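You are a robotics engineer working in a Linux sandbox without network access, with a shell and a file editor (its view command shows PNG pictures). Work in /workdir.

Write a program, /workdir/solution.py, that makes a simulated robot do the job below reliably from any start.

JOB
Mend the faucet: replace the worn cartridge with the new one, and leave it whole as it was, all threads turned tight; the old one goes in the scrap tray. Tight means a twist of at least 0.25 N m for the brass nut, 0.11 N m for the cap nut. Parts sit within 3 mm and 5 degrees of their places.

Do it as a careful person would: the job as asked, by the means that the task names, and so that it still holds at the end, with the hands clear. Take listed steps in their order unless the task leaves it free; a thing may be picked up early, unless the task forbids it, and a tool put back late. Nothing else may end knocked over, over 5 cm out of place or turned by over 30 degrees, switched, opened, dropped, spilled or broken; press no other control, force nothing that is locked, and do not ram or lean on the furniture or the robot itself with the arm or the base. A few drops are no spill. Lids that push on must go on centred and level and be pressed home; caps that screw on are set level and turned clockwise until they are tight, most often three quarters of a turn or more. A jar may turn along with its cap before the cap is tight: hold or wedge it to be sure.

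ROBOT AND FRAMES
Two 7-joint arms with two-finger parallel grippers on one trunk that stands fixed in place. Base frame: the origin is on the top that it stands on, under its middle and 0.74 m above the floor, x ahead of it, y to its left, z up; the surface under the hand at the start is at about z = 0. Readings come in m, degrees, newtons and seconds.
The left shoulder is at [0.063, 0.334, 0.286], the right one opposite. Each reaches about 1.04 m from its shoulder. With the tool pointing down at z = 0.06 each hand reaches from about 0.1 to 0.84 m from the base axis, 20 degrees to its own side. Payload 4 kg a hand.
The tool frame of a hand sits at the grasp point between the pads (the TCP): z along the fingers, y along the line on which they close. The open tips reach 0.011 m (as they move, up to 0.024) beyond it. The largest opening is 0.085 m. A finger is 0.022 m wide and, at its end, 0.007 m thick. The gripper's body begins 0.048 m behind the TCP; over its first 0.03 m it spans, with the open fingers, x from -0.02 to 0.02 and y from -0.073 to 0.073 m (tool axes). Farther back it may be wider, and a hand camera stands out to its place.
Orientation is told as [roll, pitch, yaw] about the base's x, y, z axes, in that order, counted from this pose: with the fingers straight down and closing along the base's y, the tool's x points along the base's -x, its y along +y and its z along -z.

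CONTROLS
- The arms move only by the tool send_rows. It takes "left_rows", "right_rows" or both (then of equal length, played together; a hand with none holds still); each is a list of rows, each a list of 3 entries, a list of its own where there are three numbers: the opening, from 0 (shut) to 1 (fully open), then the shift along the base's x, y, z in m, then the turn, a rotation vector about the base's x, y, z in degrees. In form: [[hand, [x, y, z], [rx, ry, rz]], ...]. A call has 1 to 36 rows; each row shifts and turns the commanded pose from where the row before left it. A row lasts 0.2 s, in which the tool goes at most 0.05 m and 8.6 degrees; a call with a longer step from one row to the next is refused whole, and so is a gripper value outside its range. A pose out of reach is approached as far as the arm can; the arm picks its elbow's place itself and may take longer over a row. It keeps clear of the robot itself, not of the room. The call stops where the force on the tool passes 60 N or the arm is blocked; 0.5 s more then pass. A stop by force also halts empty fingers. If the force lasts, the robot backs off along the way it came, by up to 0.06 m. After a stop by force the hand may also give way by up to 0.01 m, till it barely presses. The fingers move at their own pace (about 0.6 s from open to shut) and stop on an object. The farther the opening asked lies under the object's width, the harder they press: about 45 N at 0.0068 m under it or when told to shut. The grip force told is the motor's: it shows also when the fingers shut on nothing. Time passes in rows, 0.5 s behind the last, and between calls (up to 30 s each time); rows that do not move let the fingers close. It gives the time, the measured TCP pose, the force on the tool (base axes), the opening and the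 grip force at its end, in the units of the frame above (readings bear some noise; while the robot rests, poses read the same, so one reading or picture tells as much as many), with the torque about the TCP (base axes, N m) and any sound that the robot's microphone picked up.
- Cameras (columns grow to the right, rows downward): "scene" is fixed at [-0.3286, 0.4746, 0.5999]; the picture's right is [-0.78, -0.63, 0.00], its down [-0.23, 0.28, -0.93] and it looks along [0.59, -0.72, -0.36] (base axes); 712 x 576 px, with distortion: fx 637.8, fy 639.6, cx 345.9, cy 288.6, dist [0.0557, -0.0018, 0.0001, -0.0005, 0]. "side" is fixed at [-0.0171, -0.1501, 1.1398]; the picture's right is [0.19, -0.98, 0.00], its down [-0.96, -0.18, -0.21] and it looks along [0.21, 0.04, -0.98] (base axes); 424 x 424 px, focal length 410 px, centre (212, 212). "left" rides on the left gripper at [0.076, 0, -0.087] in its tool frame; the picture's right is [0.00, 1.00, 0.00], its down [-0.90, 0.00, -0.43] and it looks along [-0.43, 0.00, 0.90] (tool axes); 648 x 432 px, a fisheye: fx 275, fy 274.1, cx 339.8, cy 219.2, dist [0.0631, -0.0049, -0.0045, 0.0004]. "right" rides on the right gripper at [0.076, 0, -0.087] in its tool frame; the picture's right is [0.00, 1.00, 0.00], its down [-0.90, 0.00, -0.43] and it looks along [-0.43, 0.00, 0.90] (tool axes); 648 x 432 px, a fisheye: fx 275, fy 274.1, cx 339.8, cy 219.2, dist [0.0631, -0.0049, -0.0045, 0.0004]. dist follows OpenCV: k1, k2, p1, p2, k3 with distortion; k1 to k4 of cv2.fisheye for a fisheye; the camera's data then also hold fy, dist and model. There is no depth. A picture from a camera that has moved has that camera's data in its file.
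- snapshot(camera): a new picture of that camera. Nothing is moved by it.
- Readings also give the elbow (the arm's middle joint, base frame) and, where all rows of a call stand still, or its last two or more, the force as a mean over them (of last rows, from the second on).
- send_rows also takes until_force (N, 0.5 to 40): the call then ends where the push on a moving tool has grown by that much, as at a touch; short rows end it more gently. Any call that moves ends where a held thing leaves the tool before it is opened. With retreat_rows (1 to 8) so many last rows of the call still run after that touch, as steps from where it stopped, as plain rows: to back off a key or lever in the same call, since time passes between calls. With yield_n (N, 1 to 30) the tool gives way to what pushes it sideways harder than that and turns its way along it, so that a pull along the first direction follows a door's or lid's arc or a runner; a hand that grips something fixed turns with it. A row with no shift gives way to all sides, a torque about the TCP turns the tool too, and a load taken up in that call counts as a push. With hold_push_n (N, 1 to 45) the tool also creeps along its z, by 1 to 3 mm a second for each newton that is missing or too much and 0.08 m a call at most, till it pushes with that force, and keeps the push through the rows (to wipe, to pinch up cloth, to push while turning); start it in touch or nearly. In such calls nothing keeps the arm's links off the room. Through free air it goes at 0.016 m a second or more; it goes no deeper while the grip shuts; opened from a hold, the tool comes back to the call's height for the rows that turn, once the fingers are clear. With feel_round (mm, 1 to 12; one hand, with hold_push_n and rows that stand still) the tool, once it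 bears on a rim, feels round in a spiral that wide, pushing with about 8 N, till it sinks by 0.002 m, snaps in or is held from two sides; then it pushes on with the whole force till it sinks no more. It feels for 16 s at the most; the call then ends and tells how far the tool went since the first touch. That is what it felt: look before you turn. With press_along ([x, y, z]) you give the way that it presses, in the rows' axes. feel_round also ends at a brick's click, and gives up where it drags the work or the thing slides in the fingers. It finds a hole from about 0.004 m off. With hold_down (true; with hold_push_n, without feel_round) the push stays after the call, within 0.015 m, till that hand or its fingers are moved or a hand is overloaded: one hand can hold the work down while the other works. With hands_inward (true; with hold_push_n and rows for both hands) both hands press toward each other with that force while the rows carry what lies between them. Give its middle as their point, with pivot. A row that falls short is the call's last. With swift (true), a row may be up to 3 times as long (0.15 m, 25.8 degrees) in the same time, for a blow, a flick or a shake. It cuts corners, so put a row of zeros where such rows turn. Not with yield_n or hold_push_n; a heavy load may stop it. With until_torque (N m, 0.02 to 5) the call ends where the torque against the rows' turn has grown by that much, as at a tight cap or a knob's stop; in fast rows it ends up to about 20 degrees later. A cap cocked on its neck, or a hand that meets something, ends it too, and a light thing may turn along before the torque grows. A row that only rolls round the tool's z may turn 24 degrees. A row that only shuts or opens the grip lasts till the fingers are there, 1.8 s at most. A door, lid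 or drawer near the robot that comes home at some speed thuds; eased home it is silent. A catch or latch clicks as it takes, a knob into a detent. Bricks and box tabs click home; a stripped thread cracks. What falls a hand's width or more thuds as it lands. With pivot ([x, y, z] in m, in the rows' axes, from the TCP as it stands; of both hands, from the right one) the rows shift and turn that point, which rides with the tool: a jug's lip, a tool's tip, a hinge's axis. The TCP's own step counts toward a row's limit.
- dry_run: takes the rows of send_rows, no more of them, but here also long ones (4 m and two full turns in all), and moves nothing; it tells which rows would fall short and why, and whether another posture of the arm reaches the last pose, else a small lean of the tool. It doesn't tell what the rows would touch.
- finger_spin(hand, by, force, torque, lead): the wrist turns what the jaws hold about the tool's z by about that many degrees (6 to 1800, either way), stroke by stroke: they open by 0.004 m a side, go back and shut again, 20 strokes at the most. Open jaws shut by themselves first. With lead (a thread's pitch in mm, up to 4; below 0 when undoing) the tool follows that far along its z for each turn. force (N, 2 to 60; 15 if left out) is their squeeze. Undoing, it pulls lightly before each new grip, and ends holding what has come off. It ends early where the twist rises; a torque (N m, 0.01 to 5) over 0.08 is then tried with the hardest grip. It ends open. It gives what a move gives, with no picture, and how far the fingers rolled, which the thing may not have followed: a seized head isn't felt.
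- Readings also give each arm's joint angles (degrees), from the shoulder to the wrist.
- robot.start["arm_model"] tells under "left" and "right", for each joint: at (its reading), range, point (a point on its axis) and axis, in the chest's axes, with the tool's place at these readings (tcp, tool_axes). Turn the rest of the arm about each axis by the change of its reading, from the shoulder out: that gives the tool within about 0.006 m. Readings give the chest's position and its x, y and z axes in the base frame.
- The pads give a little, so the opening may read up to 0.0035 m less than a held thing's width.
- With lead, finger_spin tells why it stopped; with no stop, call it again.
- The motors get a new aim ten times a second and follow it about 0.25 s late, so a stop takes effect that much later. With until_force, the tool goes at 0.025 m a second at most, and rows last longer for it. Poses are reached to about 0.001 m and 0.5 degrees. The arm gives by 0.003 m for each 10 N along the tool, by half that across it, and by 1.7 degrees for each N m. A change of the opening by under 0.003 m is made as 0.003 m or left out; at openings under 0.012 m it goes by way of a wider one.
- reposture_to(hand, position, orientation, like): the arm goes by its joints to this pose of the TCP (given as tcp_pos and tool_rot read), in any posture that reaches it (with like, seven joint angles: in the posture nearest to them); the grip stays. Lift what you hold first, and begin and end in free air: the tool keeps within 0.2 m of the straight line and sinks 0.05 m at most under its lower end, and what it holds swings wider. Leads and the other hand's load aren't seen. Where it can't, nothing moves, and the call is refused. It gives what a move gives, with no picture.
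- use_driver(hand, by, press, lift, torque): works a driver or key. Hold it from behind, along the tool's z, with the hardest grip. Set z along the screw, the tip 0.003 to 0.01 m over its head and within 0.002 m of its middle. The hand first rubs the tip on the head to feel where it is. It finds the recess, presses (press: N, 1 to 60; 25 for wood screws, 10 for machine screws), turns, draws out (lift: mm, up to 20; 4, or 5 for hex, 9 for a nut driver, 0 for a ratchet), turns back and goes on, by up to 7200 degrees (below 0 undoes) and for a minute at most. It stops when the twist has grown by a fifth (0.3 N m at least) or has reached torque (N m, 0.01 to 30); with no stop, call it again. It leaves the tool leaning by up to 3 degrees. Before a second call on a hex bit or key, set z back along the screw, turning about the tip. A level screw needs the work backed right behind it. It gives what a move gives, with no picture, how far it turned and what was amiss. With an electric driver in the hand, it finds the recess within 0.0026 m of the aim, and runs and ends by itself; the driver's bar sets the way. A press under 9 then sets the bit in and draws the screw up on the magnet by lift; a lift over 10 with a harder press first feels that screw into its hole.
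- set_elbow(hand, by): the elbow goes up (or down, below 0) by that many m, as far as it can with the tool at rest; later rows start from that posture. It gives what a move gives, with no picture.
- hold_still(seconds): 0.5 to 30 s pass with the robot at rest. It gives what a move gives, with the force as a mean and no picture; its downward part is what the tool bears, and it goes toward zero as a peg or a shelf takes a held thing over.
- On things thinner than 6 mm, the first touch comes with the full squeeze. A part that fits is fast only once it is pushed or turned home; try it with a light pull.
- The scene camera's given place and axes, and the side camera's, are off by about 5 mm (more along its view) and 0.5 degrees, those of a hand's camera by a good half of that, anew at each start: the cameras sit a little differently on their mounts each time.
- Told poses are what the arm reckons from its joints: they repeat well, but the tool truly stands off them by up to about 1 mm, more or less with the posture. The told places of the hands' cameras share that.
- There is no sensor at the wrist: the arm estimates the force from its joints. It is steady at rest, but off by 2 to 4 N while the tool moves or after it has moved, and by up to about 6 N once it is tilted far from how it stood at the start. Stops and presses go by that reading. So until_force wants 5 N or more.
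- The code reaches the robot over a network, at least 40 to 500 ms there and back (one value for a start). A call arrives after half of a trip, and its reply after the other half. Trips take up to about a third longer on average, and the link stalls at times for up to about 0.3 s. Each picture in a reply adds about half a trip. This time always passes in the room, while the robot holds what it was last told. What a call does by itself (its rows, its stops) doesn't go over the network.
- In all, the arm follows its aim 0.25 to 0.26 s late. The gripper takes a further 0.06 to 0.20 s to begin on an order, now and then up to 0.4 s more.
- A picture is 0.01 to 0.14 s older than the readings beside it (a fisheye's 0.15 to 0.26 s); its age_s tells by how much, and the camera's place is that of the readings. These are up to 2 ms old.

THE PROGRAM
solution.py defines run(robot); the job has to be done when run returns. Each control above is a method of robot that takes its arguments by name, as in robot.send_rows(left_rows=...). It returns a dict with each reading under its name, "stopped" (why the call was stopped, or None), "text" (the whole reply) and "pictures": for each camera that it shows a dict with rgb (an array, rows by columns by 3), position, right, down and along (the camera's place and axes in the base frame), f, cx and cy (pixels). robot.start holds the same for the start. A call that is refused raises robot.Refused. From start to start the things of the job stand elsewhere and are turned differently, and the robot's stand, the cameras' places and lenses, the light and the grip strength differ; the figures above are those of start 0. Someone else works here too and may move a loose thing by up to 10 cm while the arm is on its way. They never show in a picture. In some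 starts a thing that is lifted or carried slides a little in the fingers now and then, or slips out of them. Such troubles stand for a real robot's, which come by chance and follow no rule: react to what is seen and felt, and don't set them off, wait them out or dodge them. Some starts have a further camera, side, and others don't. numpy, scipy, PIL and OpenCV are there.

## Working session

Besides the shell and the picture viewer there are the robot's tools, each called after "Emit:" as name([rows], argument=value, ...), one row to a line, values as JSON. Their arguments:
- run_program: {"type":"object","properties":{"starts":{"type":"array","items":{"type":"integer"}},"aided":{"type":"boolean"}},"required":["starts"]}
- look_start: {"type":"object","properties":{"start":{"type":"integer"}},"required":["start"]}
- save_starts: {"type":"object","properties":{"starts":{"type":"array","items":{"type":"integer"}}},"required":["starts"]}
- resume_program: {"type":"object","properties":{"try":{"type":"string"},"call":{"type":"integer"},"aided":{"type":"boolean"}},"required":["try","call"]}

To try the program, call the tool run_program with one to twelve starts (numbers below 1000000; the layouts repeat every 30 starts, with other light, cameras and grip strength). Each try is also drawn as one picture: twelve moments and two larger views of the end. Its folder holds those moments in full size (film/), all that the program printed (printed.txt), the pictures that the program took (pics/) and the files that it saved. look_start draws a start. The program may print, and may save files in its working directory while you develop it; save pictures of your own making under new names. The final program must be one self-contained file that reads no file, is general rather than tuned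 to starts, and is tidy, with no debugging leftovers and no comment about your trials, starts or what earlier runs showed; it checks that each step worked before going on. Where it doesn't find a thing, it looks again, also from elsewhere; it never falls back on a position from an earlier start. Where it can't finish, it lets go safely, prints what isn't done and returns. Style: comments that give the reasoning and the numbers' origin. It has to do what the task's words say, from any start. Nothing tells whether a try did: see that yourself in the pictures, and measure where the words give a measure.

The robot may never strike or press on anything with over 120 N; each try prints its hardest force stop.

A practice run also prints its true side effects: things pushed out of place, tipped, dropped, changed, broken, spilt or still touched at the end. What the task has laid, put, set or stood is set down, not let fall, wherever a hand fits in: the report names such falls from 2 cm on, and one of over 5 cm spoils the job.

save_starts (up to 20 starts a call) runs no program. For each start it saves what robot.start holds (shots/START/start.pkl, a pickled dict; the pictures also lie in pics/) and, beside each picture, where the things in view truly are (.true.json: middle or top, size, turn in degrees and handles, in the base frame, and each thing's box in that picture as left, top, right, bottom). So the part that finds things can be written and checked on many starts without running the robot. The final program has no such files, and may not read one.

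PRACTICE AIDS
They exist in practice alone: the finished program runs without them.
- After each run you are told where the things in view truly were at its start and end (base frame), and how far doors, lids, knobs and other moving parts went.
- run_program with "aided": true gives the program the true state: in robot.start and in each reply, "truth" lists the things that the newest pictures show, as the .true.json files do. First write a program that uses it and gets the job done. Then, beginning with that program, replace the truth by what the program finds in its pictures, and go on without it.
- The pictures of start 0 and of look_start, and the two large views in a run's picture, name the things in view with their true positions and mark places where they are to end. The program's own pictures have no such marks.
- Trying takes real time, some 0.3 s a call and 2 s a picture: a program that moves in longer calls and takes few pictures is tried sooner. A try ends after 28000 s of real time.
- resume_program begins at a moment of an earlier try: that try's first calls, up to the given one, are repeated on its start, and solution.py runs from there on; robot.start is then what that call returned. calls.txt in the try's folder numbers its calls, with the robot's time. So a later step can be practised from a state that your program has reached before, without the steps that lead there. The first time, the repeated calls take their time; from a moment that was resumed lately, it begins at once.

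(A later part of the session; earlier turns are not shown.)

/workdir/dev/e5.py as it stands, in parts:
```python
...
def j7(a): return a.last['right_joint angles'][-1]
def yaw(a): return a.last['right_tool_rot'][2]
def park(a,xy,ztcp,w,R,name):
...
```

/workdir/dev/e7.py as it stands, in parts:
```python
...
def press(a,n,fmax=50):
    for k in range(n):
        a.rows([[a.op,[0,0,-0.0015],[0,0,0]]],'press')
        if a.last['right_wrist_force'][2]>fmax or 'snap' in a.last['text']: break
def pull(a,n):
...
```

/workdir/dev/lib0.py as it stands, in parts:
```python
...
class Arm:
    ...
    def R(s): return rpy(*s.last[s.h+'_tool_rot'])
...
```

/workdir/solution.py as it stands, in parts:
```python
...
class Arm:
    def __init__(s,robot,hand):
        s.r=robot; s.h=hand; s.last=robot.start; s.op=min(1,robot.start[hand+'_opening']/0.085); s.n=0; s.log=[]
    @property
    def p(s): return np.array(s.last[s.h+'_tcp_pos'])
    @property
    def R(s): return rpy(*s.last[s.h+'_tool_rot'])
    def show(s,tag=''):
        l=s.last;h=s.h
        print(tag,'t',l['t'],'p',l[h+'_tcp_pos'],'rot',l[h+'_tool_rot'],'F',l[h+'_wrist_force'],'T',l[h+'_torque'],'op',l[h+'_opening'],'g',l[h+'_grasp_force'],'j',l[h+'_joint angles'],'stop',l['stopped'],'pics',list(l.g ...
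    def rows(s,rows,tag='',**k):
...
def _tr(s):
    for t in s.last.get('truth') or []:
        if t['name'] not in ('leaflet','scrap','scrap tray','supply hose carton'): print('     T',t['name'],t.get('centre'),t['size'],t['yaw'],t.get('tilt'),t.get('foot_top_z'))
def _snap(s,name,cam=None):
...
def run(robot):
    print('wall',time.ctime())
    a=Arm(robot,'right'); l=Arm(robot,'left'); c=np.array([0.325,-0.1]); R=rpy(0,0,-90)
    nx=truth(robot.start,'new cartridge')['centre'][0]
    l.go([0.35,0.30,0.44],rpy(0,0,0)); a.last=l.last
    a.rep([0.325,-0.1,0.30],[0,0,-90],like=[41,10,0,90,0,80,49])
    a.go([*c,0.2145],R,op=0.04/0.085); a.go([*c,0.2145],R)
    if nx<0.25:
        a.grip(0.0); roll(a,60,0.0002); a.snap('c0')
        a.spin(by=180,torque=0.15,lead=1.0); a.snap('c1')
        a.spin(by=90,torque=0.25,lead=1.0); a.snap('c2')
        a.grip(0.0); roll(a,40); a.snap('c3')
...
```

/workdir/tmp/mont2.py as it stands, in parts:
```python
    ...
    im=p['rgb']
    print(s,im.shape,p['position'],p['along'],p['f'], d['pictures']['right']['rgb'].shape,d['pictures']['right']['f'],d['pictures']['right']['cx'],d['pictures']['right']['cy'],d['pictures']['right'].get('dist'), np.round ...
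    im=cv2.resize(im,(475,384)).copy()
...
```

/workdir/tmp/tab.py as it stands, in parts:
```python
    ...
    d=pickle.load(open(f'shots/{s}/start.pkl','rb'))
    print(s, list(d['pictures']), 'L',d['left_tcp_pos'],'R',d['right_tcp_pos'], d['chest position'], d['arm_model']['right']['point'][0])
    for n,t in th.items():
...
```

View /workdir/tmp/a.png

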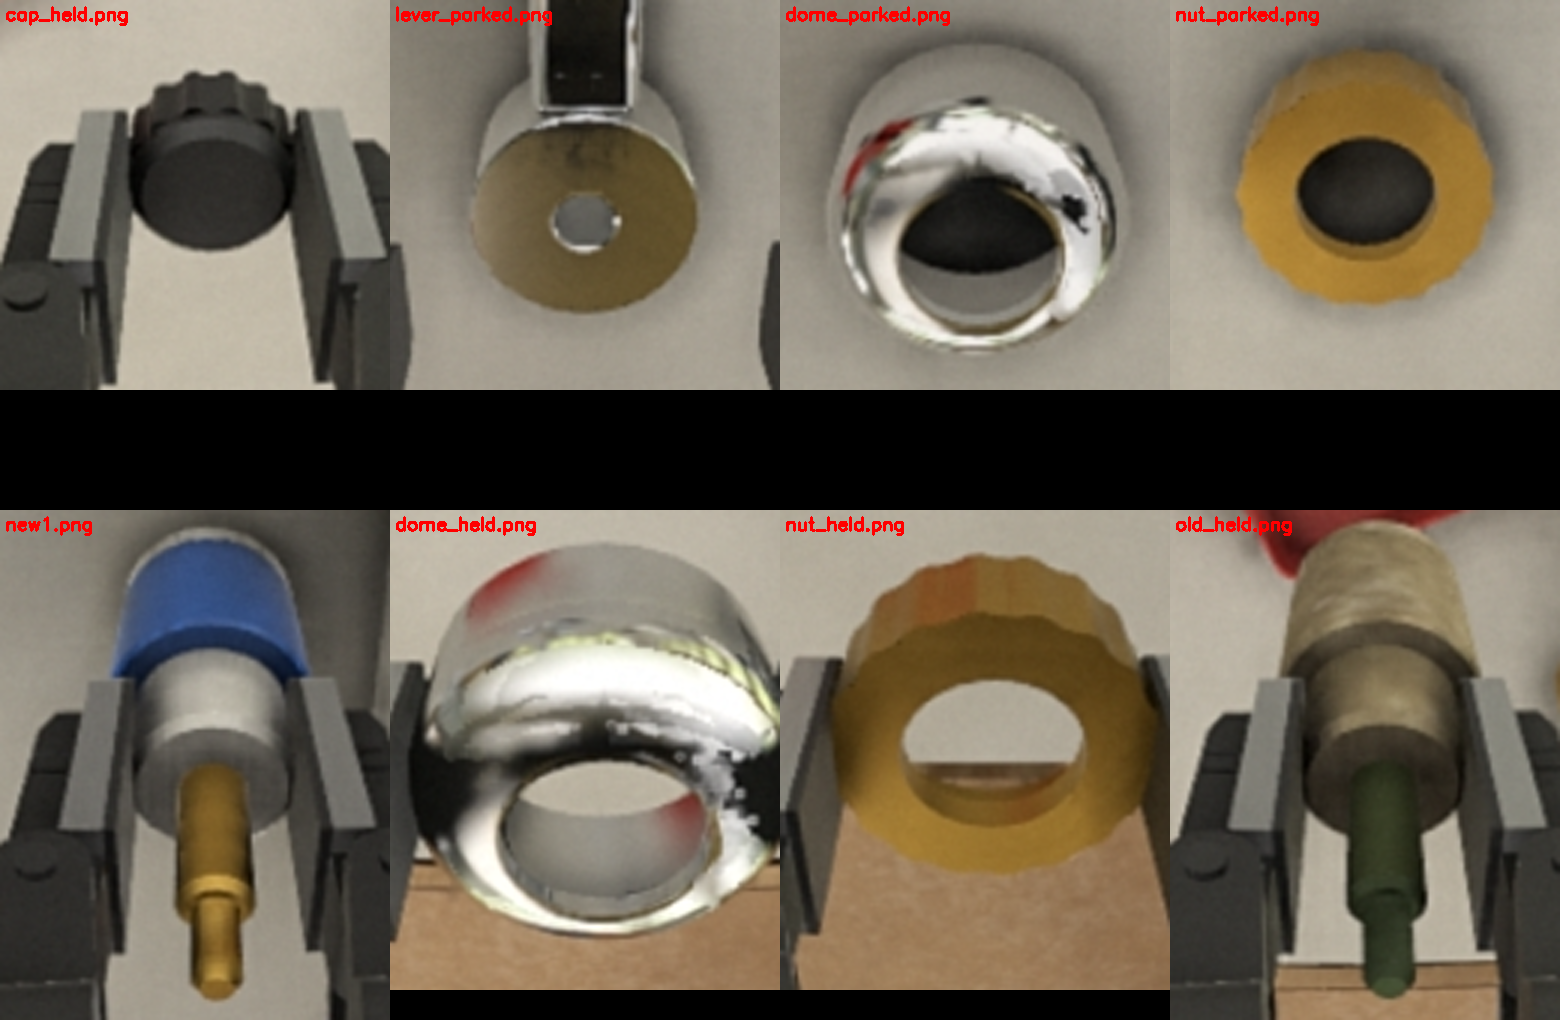

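```bash
cd /workdir; df -h . | tail -1
cat > src/10_arm.py <<'E'
import cv2
import numpy as np
from scipy.spatial.transform import Rotation

# ---------------------------------------------------------------------------
# Poses (4 x 4 matrices; metres and degrees)
# ---------------------------------------------------------------------------

UP = np.array([0.0, 0.0, 1.0])
FINGERS_DOWN = np.diag([-1.0, 1.0, -1.0])  # the tool's axes at orientation [0, 0, 0]


def turned(vector):
    return Rotation.from_rotvec(vector, degrees=True).as_matrix()


def frame(position=(0, 0, 0), rotation=np.eye(3)):
    pose = np.eye(4)
    pose[:3, :3], pose[:3, 3] = rotation, position
    return pose


def tool_pose(position, yaw, tilt=0.0):
    """Tilt turns the hand about its closing line; above 0 it raises the camera."""
    return frame(position, turned(yaw * UP) @ turned([0, tilt, 0]) @ FINGERS_DOWN)


def shifted(pose, shift):
    return frame(pose[:3, 3] + shift, pose[:3, :3])


def at_height(pose, z):
    return shifted(pose, (z - pose[2, 3]) * UP)


def spun(pose, angle, centre):
    """The pose turned about the vertical through centre."""
    centre = np.array([centre[0], centre[1], 0.0])
    rotation = turned(angle * UP)
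    return frame(centre - rotation @ centre, rotation) @ pose


def placed(pose, points):
    return np.asarray(points) @ pose[:3, :3].T + pose[:3, 3]


def bearing(vector):
    return np.degrees(np.arctan2(vector[1], vector[0]))


def wrapped(angle):
    return (angle + 180.0) % 360.0 - 180.0


def angle_between(a, b):
    return np.degrees(np.arccos(np.clip(np.dot(a, b) / np.linalg.norm(a) / np.linalg.norm(b), -1, 1)))


# ---------------------------------------------------------------------------
# One arm
# ---------------------------------------------------------------------------

WIDEST = 0.085


class Trouble(Exception):
    """A step did not work."""


class Slipped(Trouble):
    """The part is no longer between the fingers."""


def tip_reach(gap):
    """How far the fingertips stand beyond the TCP.

    They swing on 57 mm links, from 11 mm when open to 24 mm when shut.
    """
    return 0.011 + 0.942 * (np.sqrt(0.05715 ** 2 - (gap / 2 - 0.005) ** 2) - 0.0431)


class Arm:
    """Moves one arm and keeps track of the pose that it was last told to take."""

    STEP, TURN, ROLL = 0.045, 8.3, 23.0  # a row's limits, with a little in hand

    def __init__(self, robot, side):
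        self.robot, self.side = robot, side
        self.reply = robot.start
        model = robot.start["arm_model"][side]
        points = np.array(model["point"]) + robot.start["chest position"]
        self.shoulder = np.array([points[0, 0], points[0, 1], points[1, 2]])
        self.upper_arm = np.linalg.norm(points[3] - points[1])
        self.forearm = np.linalg.norm(points[5] - points[3])
        self.hand = np.linalg.norm(np.subtract(model["tcp"], model["point"][5]))
        self.limits = np.array(model["range"])
        self.mirror = np.sign(model["axis"][0][2])  # the arms count joints 1 and 7 in opposite senses
        self.aim = self.pose
        self.gap = WIDEST
        self.holding = None  # the width of what the fingers should have between them
        self.sounds = []

    def read(self, name):
        return self.reply[f"{self.side}_{name}"]

    @property
    def pose(self):
        rotation = Rotation.from_euler("xyz", self.read("tool_rot"), degrees=True).as_matrix()
        return frame(self.read("tcp_pos"), rotation @ FINGERS_DOWN)

    @property
    def push(self):
        """The upward force on the tool."""
        return self.read("wrist_force")[2]

    # The arm works with its elbow up. A pose is then best told by its distance
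    # and bearing from the shoulder, its height, the wrist's roll and the lean
    # of the tool: paths that are straight in these keep off the arm's own
    # column and never wind the wrist beyond its range.

    def _polar(self, pose):
        offset = pose[:3, 3] - self.shoulder
        x, y, z, w = Rotation.from_matrix(pose[:3, :3] @ FINGERS_DOWN).as_quat()
        yaw = 2 * np.degrees(np.arctan2(z, w))
        lean = Rotation.from_matrix(turned(-yaw * UP) @ pose[:3, :3] @ FINGERS_DOWN).as_rotvec(degrees=True)
        roll = wrapped(yaw - bearing(offset) + 180)
        return np.array([np.hypot(*offset[:2]), bearing(offset), pose[2, 3], roll, lean[0], lean[1]])

    def _unpolar(self, polar):
        distance, direction, z, roll, lean_x, lean_y = polar
        position = self.shoulder + turned(direction * UP)[:, 0] * distance
        rotation = turned((roll + direction - 180) * UP) @ turned([lean_x, lean_y, 0]) @ FINGERS_DOWN
        return frame([position[0], position[1], z], rotation)

    def roll_of(self, pose):
        """The wrist's roll: 0 with the camera on the far side from the shoulder."""
        return self._polar(pose)[3]

    def rolled(self, position, roll):
        """The fingers-down pose at a position with that roll."""
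        return tool_pose(position, roll + bearing(np.subtract(position, self.shoulder)) - 180)

    def joints_for(self, pose):
        """The elbow-up joint angles for a pose, or None where the arm can't take it."""
        wrist = pose[:3, 3] - self.hand * pose[:3, 2] - self.shoulder
        span, out = np.linalg.norm(wrist), np.hypot(*wrist[:2])
        a, b = self.upper_arm, self.forearm
        elbow = np.degrees(np.arccos(np.clip((span ** 2 - a * a - b * b) / (2 * a * b), -1, 1)))
        inner = np.degrees(np.arccos(np.clip((span ** 2 + a * a - b * b) / (2 * a * span), -1, 1)))
        shoulder = angle_between(wrist, UP) - inner
        forearm = turned(bearing(wrist) * UP) @ turned([0, shoulder + elbow, 0])
        twist, bend, roll = Rotation.from_matrix(forearm.T @ pose[:3, :3]).as_euler("ZYZ", degrees=True)
        joints = np.array([self.mirror * bearing(wrist), shoulder, 0, elbow,
                           -self.mirror * twist, bend, -self.mirror * wrapped(roll - 180)])
        spare = np.minimum(joints - self.limits[:, 0], self.limits[:, 1] - joints)
        # Near the first joint's axis and at full stretch, small moves take large swings.
        if out < 0.13 or elbow < 25 or (spare < [30, 5, 0, 1.0, 60, 5, 20]).any():
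            return None
        return joints

    def _note(self, reply):
        self.reply = reply
        self.sounds += [line for line in reply["text"].splitlines() if line.startswith("heard")]
        stopped = reply["stopped"]
        if stopped and "on the row's line" in stopped:
            self.aim = at_height(self.aim, self.pose[2, 3])
        elif stopped:
            self.aim = self.pose
        if self.holding and (self.read("opening") < self.holding - 0.004 or "left the tool" in (stopped or "")):
            self.holding = None
            raise Slipped("the part slipped out of the fingers")
        return stopped

    def _row(self, start, end):
        turn = Rotation.from_matrix(end[:3, :3] @ start[:3, :3].T).as_rotvec(degrees=True)
        return [float(np.clip(self.gap / WIDEST, 0, 1)), (end[:3, 3] - start[:3, 3]).tolist(), turn.tolist()]

    def _play(self, poses, **until):
        """Sends a row for each pose; returns why it stopped early, or None."""
        for first in range(0, len(poses), 36):
            part = poses[first:first + 36]
            rows = [self._row(a, b) for a, b in zip([self.aim] + part, part)]
            reply = self.robot.send_rows(**{f"{self.side}_rows": rows}, **until)
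            self.aim = part[-1]
            if "short by" in reply["text"] and not reply["stopped"]:
                reply = dict(reply, stopped="the pose is out of reach")
            stopped = self._note(reply)
            if stopped:
                return stopped
        return None

    def _path(self, start, goal, step):
        a, b = self._polar(start), self._polar(goal)
        only_roll = np.allclose(np.delete(a - b, 3), 0, atol=1e-4) and np.abs(a[4:]).max() < 0.5
        count = 1
        while True:
            poses = [self._unpolar(a + (b - a) * k / count) for k in range(1, count + 1)]
            rows = [self._row(p, q) for p, q in zip([start] + poses, poses)]
            excess = max(max(np.linalg.norm(shift) / step,
                             np.linalg.norm(turn) / (self.ROLL if only_roll else self.TURN))
                         for _, shift, turn in rows)
            if excess <= 1:
                return poses
            count = max(count + 1, int(count * excess))

    def move(self, *goals, step=STEP, gap=None):
        """Goes through free air by way of the goals."""
        if gap is not None:
            self.gap = gap
        poses = []
        for goal in goals:
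            poses += self._path(poses[-1] if poses else self.aim, goal, step)
        stopped = self._play(poses + [poses[-1]])  # a still row lets the arm settle
        if stopped:
            raise Trouble(f"the {self.side} arm was stopped: {stopped}")

    def nudge(self, rise):
        """One small step up or down, in touch with something."""
        return self._play([shifted(self.aim, rise * UP)])

    def lower(self, z, force=6.0):
        """Sinks slowly to z at most; tells whether it touched something on the way."""
        return bool(self._play(self._path(self.aim, at_height(self.aim, z), 0.003), until_force=force))

    def twist(self, angle, centre, rise=0.0, pace=ROLL):
        """Turns the hand about the vertical through centre, rising as it goes."""
        count = int(np.ceil(abs(angle) / pace))
        return self._play([shifted(spun(self.aim, angle * k / count, centre), rise * k / count * UP)
                           for k in range(1, count + 1)])

    def set_gap(self, gap):
        self.gap, self.holding = min(gap, WIDEST), None
        self._play([self.aim])

    def grip(self, width):
        """Shuts hard on something of that width; tells whether it is there."""
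        self.set_gap(max(width - 0.014, 0.0))
        if abs(self.read("opening") - width) < 0.0035:
            self.holding = self.read("opening")
        return self.holding is not None

    def unfold(self, goal):
        """Goes to the goal in the elbow-up posture, whatever the posture was."""
        orientation = Rotation.from_matrix(goal[:3, :3] @ FINGERS_DOWN).as_euler("xyz", degrees=True)
        reply = self.robot.reposture_to(hand=self.side, position=goal[:3, 3].tolist(),
                                        orientation=orientation.tolist(), like=self.joints_for(goal).tolist())
        self.aim = goal
        self._note(reply)
E
python3 - <<'E'
import pickle,numpy as np,types
exec(open('/workdir/src/10_arm.py').read())
def fk(model,q):
    T=np.eye(4)
    for p,a,q0,qq in zip(model['point'],model['axis'],model['at'],q):
        a=np.array(a)/np.linalg.norm(a); R=turned(a*(qq-q0)); p=np.array(p); T=T@frame(p-R@p,R)
    return T@frame(model['tcp'],np.array(model['tool_axes']).T)
s=pickle.load(open('/workdir/shots/0/start.pkl','rb'))
rob=types.SimpleNamespace(start=s)
for side in ('left','right'):
    a=Arm(rob,side); print(a.shoulder,a.upper_arm,a.forearm,a.hand,a.roll_of(a.pose),a.joints_for(a.pose),a.read('joint angles'))
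    for pos,yaw,tilt in (([.325,-.1,.33],-90,0),([.3,.1,.1],120,20),([.3,-.1,.1],-130,-25)):
        T=tool_pose(pos,yaw,tilt); q=a.joints_for(T)
        if q is None: print('none'); continue
        F=fk(s['arm_model'][side],q); F[:3,3]+=s['chest position']
        print(np.round(q),np.round(F[:3,3]-T[:3,3],4),np.round(Rotation.from_matrix(F[:3,:3]@T[:3,:3].T).as_rotvec(degrees=True),1), np.abs(a._unpolar(a._polar(T))-T).max())
E
```

```text
/dev/vda        252G  1.7G   80G   3% /
[0.0601 0.33   0.2859] 0.420738933306629 0.3144799198677079 0.30950008077543373 -139.32939720090388 [ 40.5706028   30.91241094   0.          49.74984686   0.
  99.33774219 139.3293972 ] [38.7, 31.1, -3.8, 49.6, 2.0, 99.4, 138.3]
[  58.   27.    0.   67.    0.   86. -148.] [-0.0012 -0.0006  0.0001] [ 0. -0. -0.] 2.220446049250313e-16
[ 36.  18.   0. 143. -82.   8. 104.] [-0.0004 -0.0011  0.0002] [-0.  0. -0.] 5.551115123125783e-16
[ 46.  38.   0. 102. -37.  44. -68.] [-0.0008 -0.001   0.0002] [ 0.  0. -0.] 3.3306690738754696e-16
[ 0.0601 -0.33    0.2859] 0.42080796095131096 0.31450014308422813 0.3095004038769578 -143.34099850070493 [-3.67261401e+01  7.57876413e+00  0.00000000e+00  8.04044565e+01
 -8.02029461e-02  9.20765765e+01 -1.43276724e+02] [-22.8, 7.4, 16.7, 80.8, -2.2, 92.2, -140.7]
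[41.  6.  0. 96. -0. 78. 49.] [-0.001   0.0008 -0.    ] [-0.  0. -0.] 2.220446049250313e-16
[  70.   46.    0.   81.   16.   67. -139.] [-0.0013  0.0003  0.    ] [-0. -0. -0.] 3.3306690738754696e-16
[ 46.  38.   0. 102.   2.  66.   3.] [-0.001   0.0007  0.0001] [-0. -0. -0.] 4.440892098500626e-16
```

```bash
cd /workdir; sed -i 's/if out < 0.13 or elbow < 25 or (spare/if out < 0.13 or elbow < 25 or bend < 15 or (spare/' src/10_arm.py
cat > dev/job0.py <<'E'

import pickle, time, traceback
class Part:
    def __init__(s,name,width,height,low,pinch,home,pitch=0):
        s.name,s.width,s.height,s.low,s.pinch,s.home,s.pitch=name,width,height,low,pinch,home,pitch
    def grasp(s,yaw,tilt=0):
        R=tool_pose([0,0,0],yaw,tilt)[:3,:3]
        t=np.radians(tilt)
        d=(s.pinch-s.low-0.011*abs(np.sin(t)))/np.cos(t)
        return frame(s.pinch*UP-R[:,2]*(tip_reach(s.width)-d),R)
CAP=Part('cap nut',0.027,0.015,0.002,0.008,0.189,0.001)
LEVER=Part('faucet lever',0.040,0.026,0.003,0.013,0.163)
DOME=Part('trim dome',0.055,0.032,0.004,0.012,0.129)
NUT=Part('brass nut',0.047,0.018,0.002,0.009,0.130,0.0015)
OLD=Part('worn cartridge',0.025,0.1,0.048,0.056,0.098)
NEW=Part('new cartridge',0.025,0.1,0.048,0.056,0.098)
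TRAVEL=0.245
def hand_balls(gap):
    tip=tip_reach(gap); balls=[]
    for side in (-1,1):
        balls+=[(0,side*(gap/2+0.002),tip-0.009,0.011),(0,side*(gap/2+0.010),tip-0.035,0.017),(0,side*(0.036+gap/5),-0.045,0.022),(0.055,side*0.03,-0.155,0.022)]
    balls+=[(0,0,-0.085,0.042),(0,0,-0.13,0.046),(0,0,-0.19,0.05),(0,0,-0.25,0.05),(0.083,0,-0.102,0.026),(0.055,0,-0.11,0.02),(-0.035,0,-0.115,0.025)]
    return np.array(balls)
def block(xy,top,radius=0,half=(0,0),yaw=0): return (xy[0],xy[1],np.radians(yaw),half[0],half[1],radius,top)
def clearance(balls,blocks):
    x,y,yaw,hx,hy,rad,top=np.array(blocks).T[:,:,None]
    dx,dy=balls[:,0]-x,balls[:,1]-y
    u=np.maximum(np.abs(dx*np.cos(yaw)+dy*np.sin(yaw))-hx,0); v=np.maximum(np.abs(dy*np.cos(yaw)-dx*np.sin(yaw))-hy,0)
    return (np.hypot(np.maximum(np.hypot(u,v)-rad,0),np.maximum(balls[:,2]-top,0))-balls[:,3]).min()
class Job:
    def __init__(s,robot):
        s.robot=robot; s.arm=Arm(robot,'right'); s.other=Arm(robot,'left'); s.T={}; s.shots=[]; s.where={}; s.rng=np.random.default_rng(int(abs(robot.start['right_tcp_pos'][0])*1e4))
        s.tr(robot.start)
        for a in (s.arm,s.other):
            s.shots.append(dict(tag='start',side=a.side,pic=s.pack(robot.start['pictures'][a.side]),tool=a.pose,gap=a.read('opening'),truth=robot.start.get('truth')))
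    def pack(s,p): return dict(p,rgb=cv2.imencode('.png',p['rgb'])[1])
    def tr(s,r):
        for t in r.get('truth') or []: s.T[t['name']]=t
    def snap(s,tag,arm=None,part=None):
        a=arm or s.arm
        r=s.robot.snapshot(camera=a.side); s.tr(r)
        s.shots.append(dict(tag=tag,side=a.side,pic=s.pack(r['pictures'][a.side]),tool=a.pose,gap=a.read('opening'),truth=r.get('truth'),part=part and part.name))
        t=[x for x in r.get('truth') or [] if part and x['name']==part.name]
        print('  snap',len(s.shots)-1,tag,part and part.name,*([t[0]['centre'],t[0]['yaw'],t[0]['tilt'],t[0]['foot_top_z']] if t else []))
    def pose_of(s,part):
        t=s.T[part.name]; c=np.array(t['centre']); R=np.eye(3)
        if part is LEVER:
            R=turned((t['yaw']+180)*UP)@turned([0,t['tilt'],0])
            return frame(c-R@[0.0375,0,0.013],R)
        if t['tilt']>5: raise Trouble('tilted '+part.name)
        return frame([c[0],c[1],0],R)
    def blocks(s,skip=()):
        B=[block(s.arm.shoulder,0.34,0.05),block(s.other.shoulder,1,0.06),block((-0.01,0),1,0.045,(0.055,0))]
        d=turned(s.yaw*UP)[:2,0]
        B+=[block(s.axis+0.04*d,0.03,0,(0.1,0.06),s.yaw)]
        if 'faucet' not in skip: B+=[block(s.axis,s.top,0.029),block(s.axis+0.075*d,0.13,0.014,(0.075,0),s.yaw)]
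        for n,t in s.T.items():
            if n in skip or n=='scrap' or t['foot_top_z'][0]>0.05: continue
            h=np.array(t['size'][:2])/2
            if n in ('leaflet','supply hose carton','scrap tray','faucet lever'): B.append(block(t['centre'],t['foot_top_z'][1],0,h,t['yaw']))
            else: B.append(block(t['centre'],t['foot_top_z'][1],h[0]))
        return B
    def best(s,poses,gap,skip=(),load=None):
        B=s.blocks(skip); balls=hand_balls(gap)
        if load is not None: balls=np.vstack([balls,load])
        out=[]
        for p in poses:
            if s.arm.joints_for(p) is None or s.arm.joints_for(at_height(p,TRAVEL)) is None or abs(s.arm.roll_of(p))>150: continue
            c=clearance(np.c_[placed(p,balls[:,:3]),balls[:,3]],B)
            out.append((min(c,0.025)-0.0004*angle_between(p[:3,2],-UP)-0.00002*abs(s.arm.roll_of(p)-s.arm.roll_of(s.arm.aim)),c,p))
        if not out: raise Trouble('no pose')
        _,c,p=max(out,key=lambda o:o[0]); print('  best clear %.3f tilt %.0f roll %.0f'%(c,angle_between(p[:3,2],-UP),s.arm.roll_of(p)),np.round(s.arm.joints_for(p)))
        return p
    def survey(s):
        a=s.arm
        s.other.unfold(s.other.rolled([0.30,0.50,0.42],0)); s.snap('survey',s.other)
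        ys=[-0.42,-0.12,0.18]
        if a.pose[1,3]>-0.12: ys=ys[::-1]
        for k,y in enumerate(ys):
            p=tool_pose([0.37,y,0.38],180)
            a.unfold(p) if k==0 else a.move(p)
            s.snap('survey')
        c=s.T['cap nut']; s.axis=np.array(c['centre'][:2]); s.yaw=c['yaw']+180; s.top=0.204
        g=s.axis+s.rng.normal(0,0.002,2)
        a.move(a.rolled([*g,0.33],-120)); s.snap('cal')
        for r in (-135,-45,45,135):
            a.move(a.rolled([*g,0.235],r)); s.snap('cal')
        a.move(a.rolled([*g,0.33],60)); s.snap('cal')
    def home(s,part): return frame([*s.axis,part.home],turned(s.yaw*UP))
    def take_off(s,part):
        a=s.arm; H=s.home(part)
        if part.pitch: g=a.rolled(placed(H,part.grasp(0)[:3,3]),-143)
        elif part is LEVER: g=H@part.grasp(180)
        else: g=a.rolled(placed(H,part.grasp(0)[:3,3]),0)
        a.move(at_height(a.aim,TRAVEL),at_height(g,TRAVEL),gap=min(WIDEST,part.width+0.02)); s.snap('on',part=part)
        a.move(g,step=0.02,gap=part.width+0.014)
        if not a.grip(part.width): raise Trouble('no grip')
        if part.pitch:
            for k in range(6):
                a.twist(286,s.axis,part.pitch*286/360)
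                if k>=3:
                    z=a.pose[2,3]
                    for j in range(2):
                        a.nudge(0.003)
                        if a.pose[2,3]>z+0.002: break
                    if a.pose[2,3]>z+0.002: break
                    a.nudge(-0.006)
                a.set_gap(part.width+0.012); a.twist(-286,s.axis); a.grip(part.width)
        a.move(shifted(a.aim,0.02*UP),step=0.004)
        a.move(at_height(a.aim,TRAVEL),step=0.02); s.snap('lifted',part=part)
        s.top={CAP:0.198,LEVER:0.198,DOME:0.198,NUT:0.198,OLD:0.142}[part]
        return np.linalg.inv(part.grasp(180 if part is LEVER else 0))
    def spot(s,part):
        B=s.blocks((part.name,)); out=[]
        for x in np.arange(0.1,0.6,0.01):
            for y in np.arange(-0.6,0.32,0.01):
                r=np.hypot(*([x,y]-s.arm.shoulder[:2])); d=np.hypot(*([x,y]-s.axis))
                if not 0.28<r<0.62 or d>0.4: continue
                low=clearance(np.array([[x,y,0,0]]),B); tall=clearance(np.array([[x,y,0,0]]),[b for b in B if b[-1]>0.04])
                out.append((min(tall,0.14)+1.5*min(low,0.08)-0.15*d,x,y))
        return np.array(max(out)[1:])
    def put_down(s,part,held,xy=None,z=0):
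        a=s.arm
        skip=(part.name,) if xy is None else (part.name,'scrap tray')
        if xy is None: xy=s.spot(part)
        load=None
        if part is LEVER: load=np.c_[placed(held,[[x,0,0.013] for x in (0.04,0.065,0.09)]),[0.014]*3]
        g=s.best([frame([*xy,z],turned(y*UP))@np.linalg.inv(held) for y in range(0,360,10)],part.width+0.016,skip,load)
        a.move(at_height(g,TRAVEL),shifted(g,0.012*UP)); s.snap('low',part=part)
        print('  touched',a.lower(g[2,3]-0.004),round(a.pose[2,3]-g[2,3],4))
        a.set_gap(part.width+0.016)
        a.move(shifted(g,(part.height-part.low+0.015)*UP),step=0.02); s.snap('parked',part=part)
        a.move(at_height(g,TRAVEL))
    def pick_up(s,part):
        a=s.arm; gap=min(WIDEST,part.width+0.022)
        for tries in range(4):
            P=s.pose_of(part)
            cands=[P@part.grasp(y,t) for y in ((0,180) if part is LEVER else range(0,360,10)) for t in (range(-32,33,8) if part is NEW else (0,))]
            g=s.best(cands,gap,(part.name,))
            a.move(at_height(a.aim,TRAVEL),at_height(g,TRAVEL),gap=gap); s.snap('high',part=part)
            if np.abs(s.pose_of(part)-P).max()>0.0025: print('  MOVED'); continue
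            a.move(shifted(g,(part.height-part.low+0.015)*UP)); s.snap('near',part=part)
            if np.abs(s.pose_of(part)-P).max()>0.0025: print('  MOVED'); continue
            a.move(g,step=0.02)
            if not a.grip(part.width): print('  NOGRIP'); a.set_gap(gap); continue
            held=np.linalg.inv(a.pose)@P
            held[1,3]=0
            a.move(shifted(g,0.03*UP),step=0.02); s.snap('held',part=part)
            a.move(at_height(g,TRAVEL))
            return held
        raise Trouble('cannot pick')
    def press(s,part,gap):
        a=s.arm; z=part.home+part.height+0.0015+tip_reach(gap)
        a.set_gap(part.width+0.014); a.move(at_height(a.aim,z+0.008),step=0.02); s.snap('unpressed',part=part); a.set_gap(gap)
        a.lower(z-0.004)
        for k in range(8):
            a.nudge(-0.003 if a.push<40 else -0.002)
            if any('snap' in x for x in a.sounds) or a.push>48: break
        print('  press',a.push,a.sounds)
    def put_on(s,part,held):
        a=s.arm; H=s.home(part); inv=np.linalg.inv(held)
        if part is LEVER: g=H@inv
        elif part.pitch: g=H@inv; g=spun(g,143-a.roll_of(g),s.axis)
        else: g=s.best([spun(H@inv,y,s.axis) for y in range(0,360,10)],part.width+0.016,('faucet',part.name))
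        a.move(at_height(g,TRAVEL)); s.snap('over',part=part)
        a.sounds=[]
        a.move(shifted(g,((0.2 if part is not NEW else 0.145)+0.004-part.home)*UP),step=0.02)
        if part is NUT or part is DOME: a.move(shifted(g,0.035*UP),step=0.01)
        t=a.lower(g[2,3]-0.004); print('  touched',t,round(a.pose[2,3]-g[2,3],4))
        if part.pitch:
            a.nudge(-0.001)
            for k in range(3):
                a.twist(-286,s.axis,-part.pitch*286/360); a.set_gap(part.width+0.012)
                if k==0: a.aim=a.aim; 
                a.twist(286,s.axis); a.grip(part.width)
            a.twist(-182,s.axis,-part.pitch*0.5)
            for k in range(10):
                a.twist(-10,s.axis); s.tr(a.reply); print('  tight',1050+10*k,a.read('torque')[2],a.read('opening'),a.read('grasp_force'),s.T[part.name]['yaw'],a.sounds)
            a.set_gap(part.width+0.012); print('  open',a.read('torque')[2])
        elif part is DOME: s.press(part,0.028)
        elif part is LEVER: s.press(part,0.018)
        else: a.set_gap(part.width+0.016)
        a.move(at_height(a.aim,TRAVEL),step=0.03); s.snap('done',part=part)
        s.top=0.198
    def work(s):
        s.survey()
        for part in (CAP,LEVER,DOME,NUT):
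            print('OFF',part.name); s.put_down(part,s.take_off(part))
        print('OFF old'); held=s.take_off(OLD)
        t=np.array(s.T['scrap tray']['centre'][:2]); out=t-s.arm.shoulder[:2]; r=np.hypot(*out)
        if r<0.232: t=t+out/r*(0.232-r)
        s.put_down(OLD,held,t,0.004)
        for part in (NEW,NUT,DOME,LEVER,CAP):
            print('ON',part.name); s.put_on(part,s.pick_up(part))
_n=Arm._note
def _note(s,r):
    h=s.side; e=(np.array(r[h+'_tcp_pos'])-s.aim[:3,3])*1000
    print('    t',r['t'],h[0],r[h+'_tcp_pos'],'e',np.round(e,1).tolist(),r[h+'_tool_rot'],'F',r[h+'_wrist_force'],'Tz',r[h+'_torque'][2],'op',r[h+'_opening'],'g',r[h+'_grasp_force'],'j',np.round(r[h+'_joint angles']).astype(int).tolist(),r['stopped'] or '',*[l for l in r['text'].splitlines() if 'heard' in l or 'short' in l])
    return _n(s,r)
Arm._note=_note
def run(robot):
    j=Job(robot); t0=time.time()
    try: j.work(); print('END ok')
    except Exception as e:
        print('END fail',repr(e)); traceback.print_exc()
        try:
            j.arm.holding=None; j.snap('fail'); robot.hold_still(seconds=2)
            j.arm.move(at_height(j.arm.aim,0.33)); j.snap('fail')
            for y in (-0.35,-0.1,0.15): j.arm.move(tool_pose([0.35,y,0.33],180)); j.snap('fail')
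            for t in j.T.values(): print(t)
        except Exception as e: print(repr(e))
    pickle.dump(j.shots,open('shots.pkl','wb')); print('wall',time.time()-t0)
E
cat src/10_arm.py dev/job0.py > solution.py
cat > dev/fake.py <<'E'
# kinematic stand-in for the robot: catches coding slips before a real try
import pickle,sys,json,glob,numpy as np
from scipy.spatial.transform import Rotation as Rot
class Fake:
    class Refused(Exception): pass
    def __init__(s,n):
        s.start=pickle.load(open(f'/workdir/shots/{n}/start.pkl','rb')); T={}
        for f in glob.glob(f'/workdir/shots/{n}/pics/*.true.json'):
            d=json.load(open(f)); d=d['things'] if isinstance(d,dict) else d
            for t in d: T[t['name']]=t
        s.start['truth']=list(T.values()); s.r=dict(s.start); s.r['stopped']=None; s.r['text']=''; s.calls=0
    def send_rows(s,until_force=None,**k):
        for key,rows in k.items():
            h=key[:-5]; assert 1<=len(rows)<=36
            p=np.array(s.r[h+'_tcp_pos']); R=Rot.from_euler('xyz',s.r[h+'_tool_rot'],degrees=True)
            for o,d,rv in rows:
                assert np.linalg.norm(d)<=0.05 and (np.linalg.norm(rv)<=8.6 or (np.hypot(*rv[:2])<.3 and abs(rv[2])<=24))
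                p=p+d; R=Rot.from_rotvec(rv,degrees=True)*R
            w=o*0.085
            if w<s.r[h+'_opening']-0.02 : w+=0.014
            elif w<s.r[h+'_opening'] and abs(w+0.014-s.r[h+'_opening'])<1e-6: w+=0.014
            s.r=dict(s.r,**{h+'_tcp_pos':np.round(p,4).tolist(),h+'_tool_rot':np.round(R.as_euler('xyz',degrees=True),1).tolist(),h+'_opening':w},t=round(s.r['t']+0.2*len(rows)+0.7,1))
        return s.r
    def reposture_to(s,hand,position,orientation,like):
        s.r=dict(s.r,**{hand+'_tcp_pos':position,hand+'_tool_rot':orientation}); return s.r
    def snapshot(s,camera): return s.r
    def hold_still(s,seconds): return s.r
E
cd tmp; python3 - <<'E' | grep -v "^    t\|snap\|tight" | head -50
import sys; sys.path.insert(0,'/workdir/dev'); from fake import *
exec(open('/workdir/solution.py').read())
f=Fake(0)
for n,z in (('brass nut',.13),('worn cartridge',.098)): f.start['truth'].append(dict(name=n,centre=[.3,.1,z],size=[.03,.03,.03],yaw=0,tilt=0,foot_top_z=[z,z+.02]))
run(f); print(f.r['t'])
E
```

```text
OFF cap nut
END fail Trouble('no pose')
{'name': 'new cartridge', 'centre': [0.089, -0.229, 0.05], 'size': [0.035, 0.035, 0.1], 'yaw': 107.0, 'tilt': 0, 'foot_top_z': [0.0, 0.1], 'box': [160, -98, 237, -36]}
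{'name': 'trim dome', 'centre': [0.275, -0.2, 0.145], 'size': [0.055, 0.055, 0.032], 'yaw': -90.0, 'tilt': 0, 'foot_top_z': [0.129, 0.161], 'box': [158, -13, 217, 48]}
{'name': 'faucet lever', 'centre': [0.275, -0.162, 0.176], 'size': [0.115, 0.04, 0.026], 'yaw': -90.0, 'tilt': 0, 'foot_top_z': [0.163, 0.189], 'box': [141, -27, 254, 39]}
{'name': 'cap nut', 'centre': [0.275, -0.2, 0.197], 'size': [0.027, 0.027, 0.015], 'yaw': -90.0, 'tilt': 0, 'foot_top_z': [0.189, 0.204], 'box': [139, -11, 179, 28]}
{'name': 'scrap', 'top': [0.376, -0.348, 0.004], 'size': [0.124, 0.104], 'yaw': -123.0}
{'name': 'leaflet', 'centre': [0.554, -0.003, 0.133], 'size': [0.42, 0.193, 0.265], 'yaw': -79.0, 'tilt': 0, 'foot_top_z': [0.0, 0.265], 'box': [199, 124, 536, 333]}
{'name': 'scrap tray', 'centre': [0.376, -0.348, 0.016], 'size': [0.13, 0.11, 0.032], 'yaw': -123.0, 'tilt': 0, 'foot_top_z': [0.0, 0.032], 'box': [112, 51, 200, 154]}
{'name': 'brass nut', 'centre': [0.3, 0.1, 0.13], 'size': [0.03, 0.03, 0.03], 'yaw': 0, 'tilt': 0, 'foot_top_z': [0.13, 0.15]}
{'name': 'worn cartridge', 'centre': [0.3, 0.1, 0.098], 'size': [0.03, 0.03, 0.03], 'yaw': 0, 'tilt': 0, 'foot_top_z': [0.098, 0.11800000000000001]}
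wall 0.4212307929992676
69.7Traceback (most recent call last):
  File "<string>", line 451, in run
  File "<string>", line 436, in work
  File "<string>", line 376, in put_down
  File "<string>", line 319, in best
Trouble: no pose
```

```bash
cd /workdir; sed -i 's/bend < 15/bend < 10/' src/10_arm.py; sed -i 's/not 0.28<r<0.62/not 0.31<r<0.62/' dev/job0.py; cat src/10_arm.py dev/job0.py > solution.py; cd tmp; cat > t_fake.py <<'E'
import sys; sys.path.insert(0,'/workdir/dev'); from fake import *
exec(open('/workdir/solution.py').read())
for i in map(int,sys.argv[1:]):
    f=Fake(i); c=[t for t in f.start['truth'] if t['name']=='cap nut'][0]['centre']
    if not any(t['name']=='scrap tray' for t in f.start['truth']): f.start['truth'].append(dict(name='scrap tray',centre=[.35,-.4,0],size=[.13,.11,.03],yaw=0,tilt=0,foot_top_z=[0,.03]))
    for n,z in (('brass nut',.13),('worn cartridge',.098)): f.start['truth'].append(dict(name=n,centre=[c[0],c[1],z],size=[.03,.03,.03],yaw=0,tilt=0,foot_top_z=[z,z+.02]))
    print('START',i); run(f); print(f.r['t'])
E
python3 t_fake.py 0 3 4 6 10 27 2>&1| grep -v "^    t\|snap\|tight\|touched\|^{\|open\|press" | cut -c1-150 | paste -sd' ' | sed 's/START/\nSTART/g;s/best clear//g' | cut -c1-1300
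```

```text
START 0 OFF cap nut    0.034 tilt 0 roll 140 [ 70.  41.   0. 106.   0.  32. 140.] OFF faucet lever    0.075 tilt 0 roll 60 [ 70.  41.   0. 106.  -0.  32.  60.] OFF trim dome    0.088 tilt 0 roll -0 [ 70.  42.   0. 106.  -0.  32.  -0.] OFF brass nut    0.034 tilt 0 roll 140 [ 70.  42.   0. 106.   0.  32. 140.] OFF old    0.073 tilt 0 roll 3 [ -3.  25.   0. 129.  -0.  26.   3.] ON new cartridge    0.041 tilt 24 roll 6 [ 77.  25.   0. 144.   2.  35.   1.]   File "<string>", line 451, in run   File "<string>", line 442, in work   File "<string>", line 387, in pick_up   File "<string>", line 319, in best Trouble: no pose  held new cartridge [0.089, -0.229, 0.05] 107.0 0 [0.0, 0.1]    0.076 tilt 24 roll 9 [ 34.  22.   0. 112.   2.  69.   4.] ON brass nut END fail Trouble('no pose') wall 1.3071064949035645 207.5 
START 3 OFF cap nut    0.059 tilt 0 roll 146 [ 64.  48.   0.  90.  -0.  42. 146.] OFF faucet lever    0.085 tilt 0 roll 46 [64. 48.  0. 90. -0. 42. 46.] OFF trim dome    0.078 tilt 0 roll -4 [64. 48.  0. 90. -0. 42. -4.] OFF brass nut    0.059 tilt 0 roll 146 [ 64.  48.   0.  90.   0.  42. 146.]   File "<string>", line 451, in run   File "<string>", line 442, in work   File "<string>", line 387, in pick_up   File "<string>", line 319, in best Trouble: no pose   OFF old    0.084 tilt 0 roll 5 [  5.  27.   0. 124.   0.  29.   5.] ON new cartridge    0.059 tilt 24 roll 3 [-21.  26.   0. 142.   1.  36.   0.]    0.055 tilt 24 roll 2 [ 48.  22.   0. 113.   1.  69.   1.] ON brass nut END fail Trouble('no pose') wall 1.3000576496124268 204.7 
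START 4 OFF cap nut    0.039 tilt 0 roll 139 [ 71.  42.   0. 105.   0.  33. 139.] OFF faucet lever    0.080 tilt 0 roll 39 [ 71.  42.   0. 105.  -0.  33.  39.] OFF trim dome    0.081 tilt 0 roll -1 [ 71.  42.   0. 105.  -0.  33.  -1.] OFF brass nut    0.039 tilt 0 roll 139 [ 71.  42.   0. 105.   0.  33. 139.] OFF old    0.084 tilt 0 roll -3 [-17.  23.   0. 133.  -0.  24.  -3.] ON new cartridge    0.060 tilt 16 roll 1 [-11.  23.   0. 140.   0.  33.   0.]    0.038 tilt 16 roll 1 [ 49.   7.   0. 131.   0.  58.   1.]   File "<string>", line 451, in run   File "<string>", line 442, in work   File "<string>", line 387, in pick_up   File "<string>", line 319, in best Trouble: no pose  Tz -0.01 op 0.041 g 0.1 j [28, 14, 65, 84, -13, 90, -144]  ON brass nut END fail Trouble('no pose') wall 1.155712366104126 205.5 
START 6 OFF cap nut    0.037 tilt 0 roll 143 [ 27.  36.   0. 123.  -0.  21. 143.] OFF faucet lever    0.046 tilt 0 roll 33 [ 27.  36.   0. 123.  -0.  21.  33.] OFF trim dome    0.056 tilt 0 roll 3 [ 27.  36.   0. 123.  -0.  21.   3.] OFF brass nut    0.037 tilt 0 roll 143 [ 27.  36.   0. 123.  -0.  21. 143.] OFF old    0.188 tilt 0 roll 4 [-14.  24.   0. 132.  -0.  24.   4.] ON new cartridge    0.040 tilt 24 roll -29 [ 35.  26.   0. 142. -10.  36.  -5.]    0.031 tilt 24 roll -33 [ 43.  24.   0. 109. -10.  69. -18.] ON brass nut    -0.046 tilt 0 roll -34 [ 54.  32.   0. 137.   0.  11. -34.] ON trim dome    -0.046 tilt 0 roll -134 [  54.   32.    0.  137.   -0.   11. -134.]    0.103 tilt 0 roll -134 [  54.   11.    0.  128.   -0.   41. -134.] ON faucet lever    -0.007 tilt 0 roll -144 [  54.    6.    0.  125.   -0.   49. -144.] ON cap nut    -0.046 tilt 0 roll -144 [  54.   32.    0.  137.   -0.   11. -144.] END ok wall 1.6136844158172607 359.9 
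START 10 OFF cap nut    0.033 tilt 0 roll 143 [  7.  33.   0. 132.   0.  15. 143.] OFF faucet lever    0.036 tilt 0 roll 53 [  7.  33.   0. 132.  -0.  15.  53.] OFF trim dome    0.042 tilt 0 roll 3 [  7.  33.   0. 132.  -0.  15.   3.] OFF brass nut    0.032 tilt 0 roll 143 [  7.  34.   0. 132.  -0.  15. 143.] OFF old    0.107 tilt 0 roll -3 [-17.  19.   0. 143.  -0.  18.  -3.] ON new cartridge    0.030 tilt 16 roll -51 [ 75.  22.   0. 144. -19.  29. -17.]    0.096 tilt 16 roll -47 [ 24.   9.   0. 129. -11.  56. -27.]   File "<string>", line 451, in run   File "<string>", line 442, in work   File "<string>", line 387, in pick_up   File "<string>", line 319, in best Trouble: no pose  Tz -0.01 op 0.025 g 0.0 j [-54, -6, -21, 85, -2, 100, -148]  ON brass nut END fail Trouble('no pose') wall 1.3081789016723633 199.3 
START 27 OFF cap nut    0.032 tilt 0 roll 140 [ 30.  37.   0. 119.  -0.  24. 140.] OFF faucet lever    0.051 tilt 0 roll 40 [ 30.  37.   0. 119.  -0.  24.  40.] OFF trim dome    0.066 tilt 0 roll 0 [ 30.  37.   0. 119.  -0.  24.   0.] OFF brass nut    0.032 tilt 0 roll 140 [ 30.  37.   0. 119.  -0.  24. 140.] OFF old    0.122 tilt 0 roll 4 [-14.  24.   0. 132.  -0.  24.   4.] ON new cartridge    0.064 tilt 24 roll 4 [ 28.  27.   0. 138.   2.  39.   1.]    0.082 tilt 24 roll 5 [ 56.  26.   0. 106.   2.  72.   3.] ON brass nut    -0.046 tilt 0 roll 6 [ 54.  32.   0. 137.  -0.  11.   6.] ON trim dome    -0.046 tilt 0 roll -134 [  54.   32.    0.  137.    0.   11. -134.]    0.103 tilt 0 roll -134 [  54.   10.    0.  129.   -0.   41. -134.] ON faucet lever    -0.007 tilt 0 roll -144 [  54.    6.    0.  125.   -0.   49. -144.] ON cap nut    -0.046 tilt 0 roll -144 [  54.   32.    0.  137.   -0.   11. -144.] END ok wall 1.5315148830413818 365.9
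```

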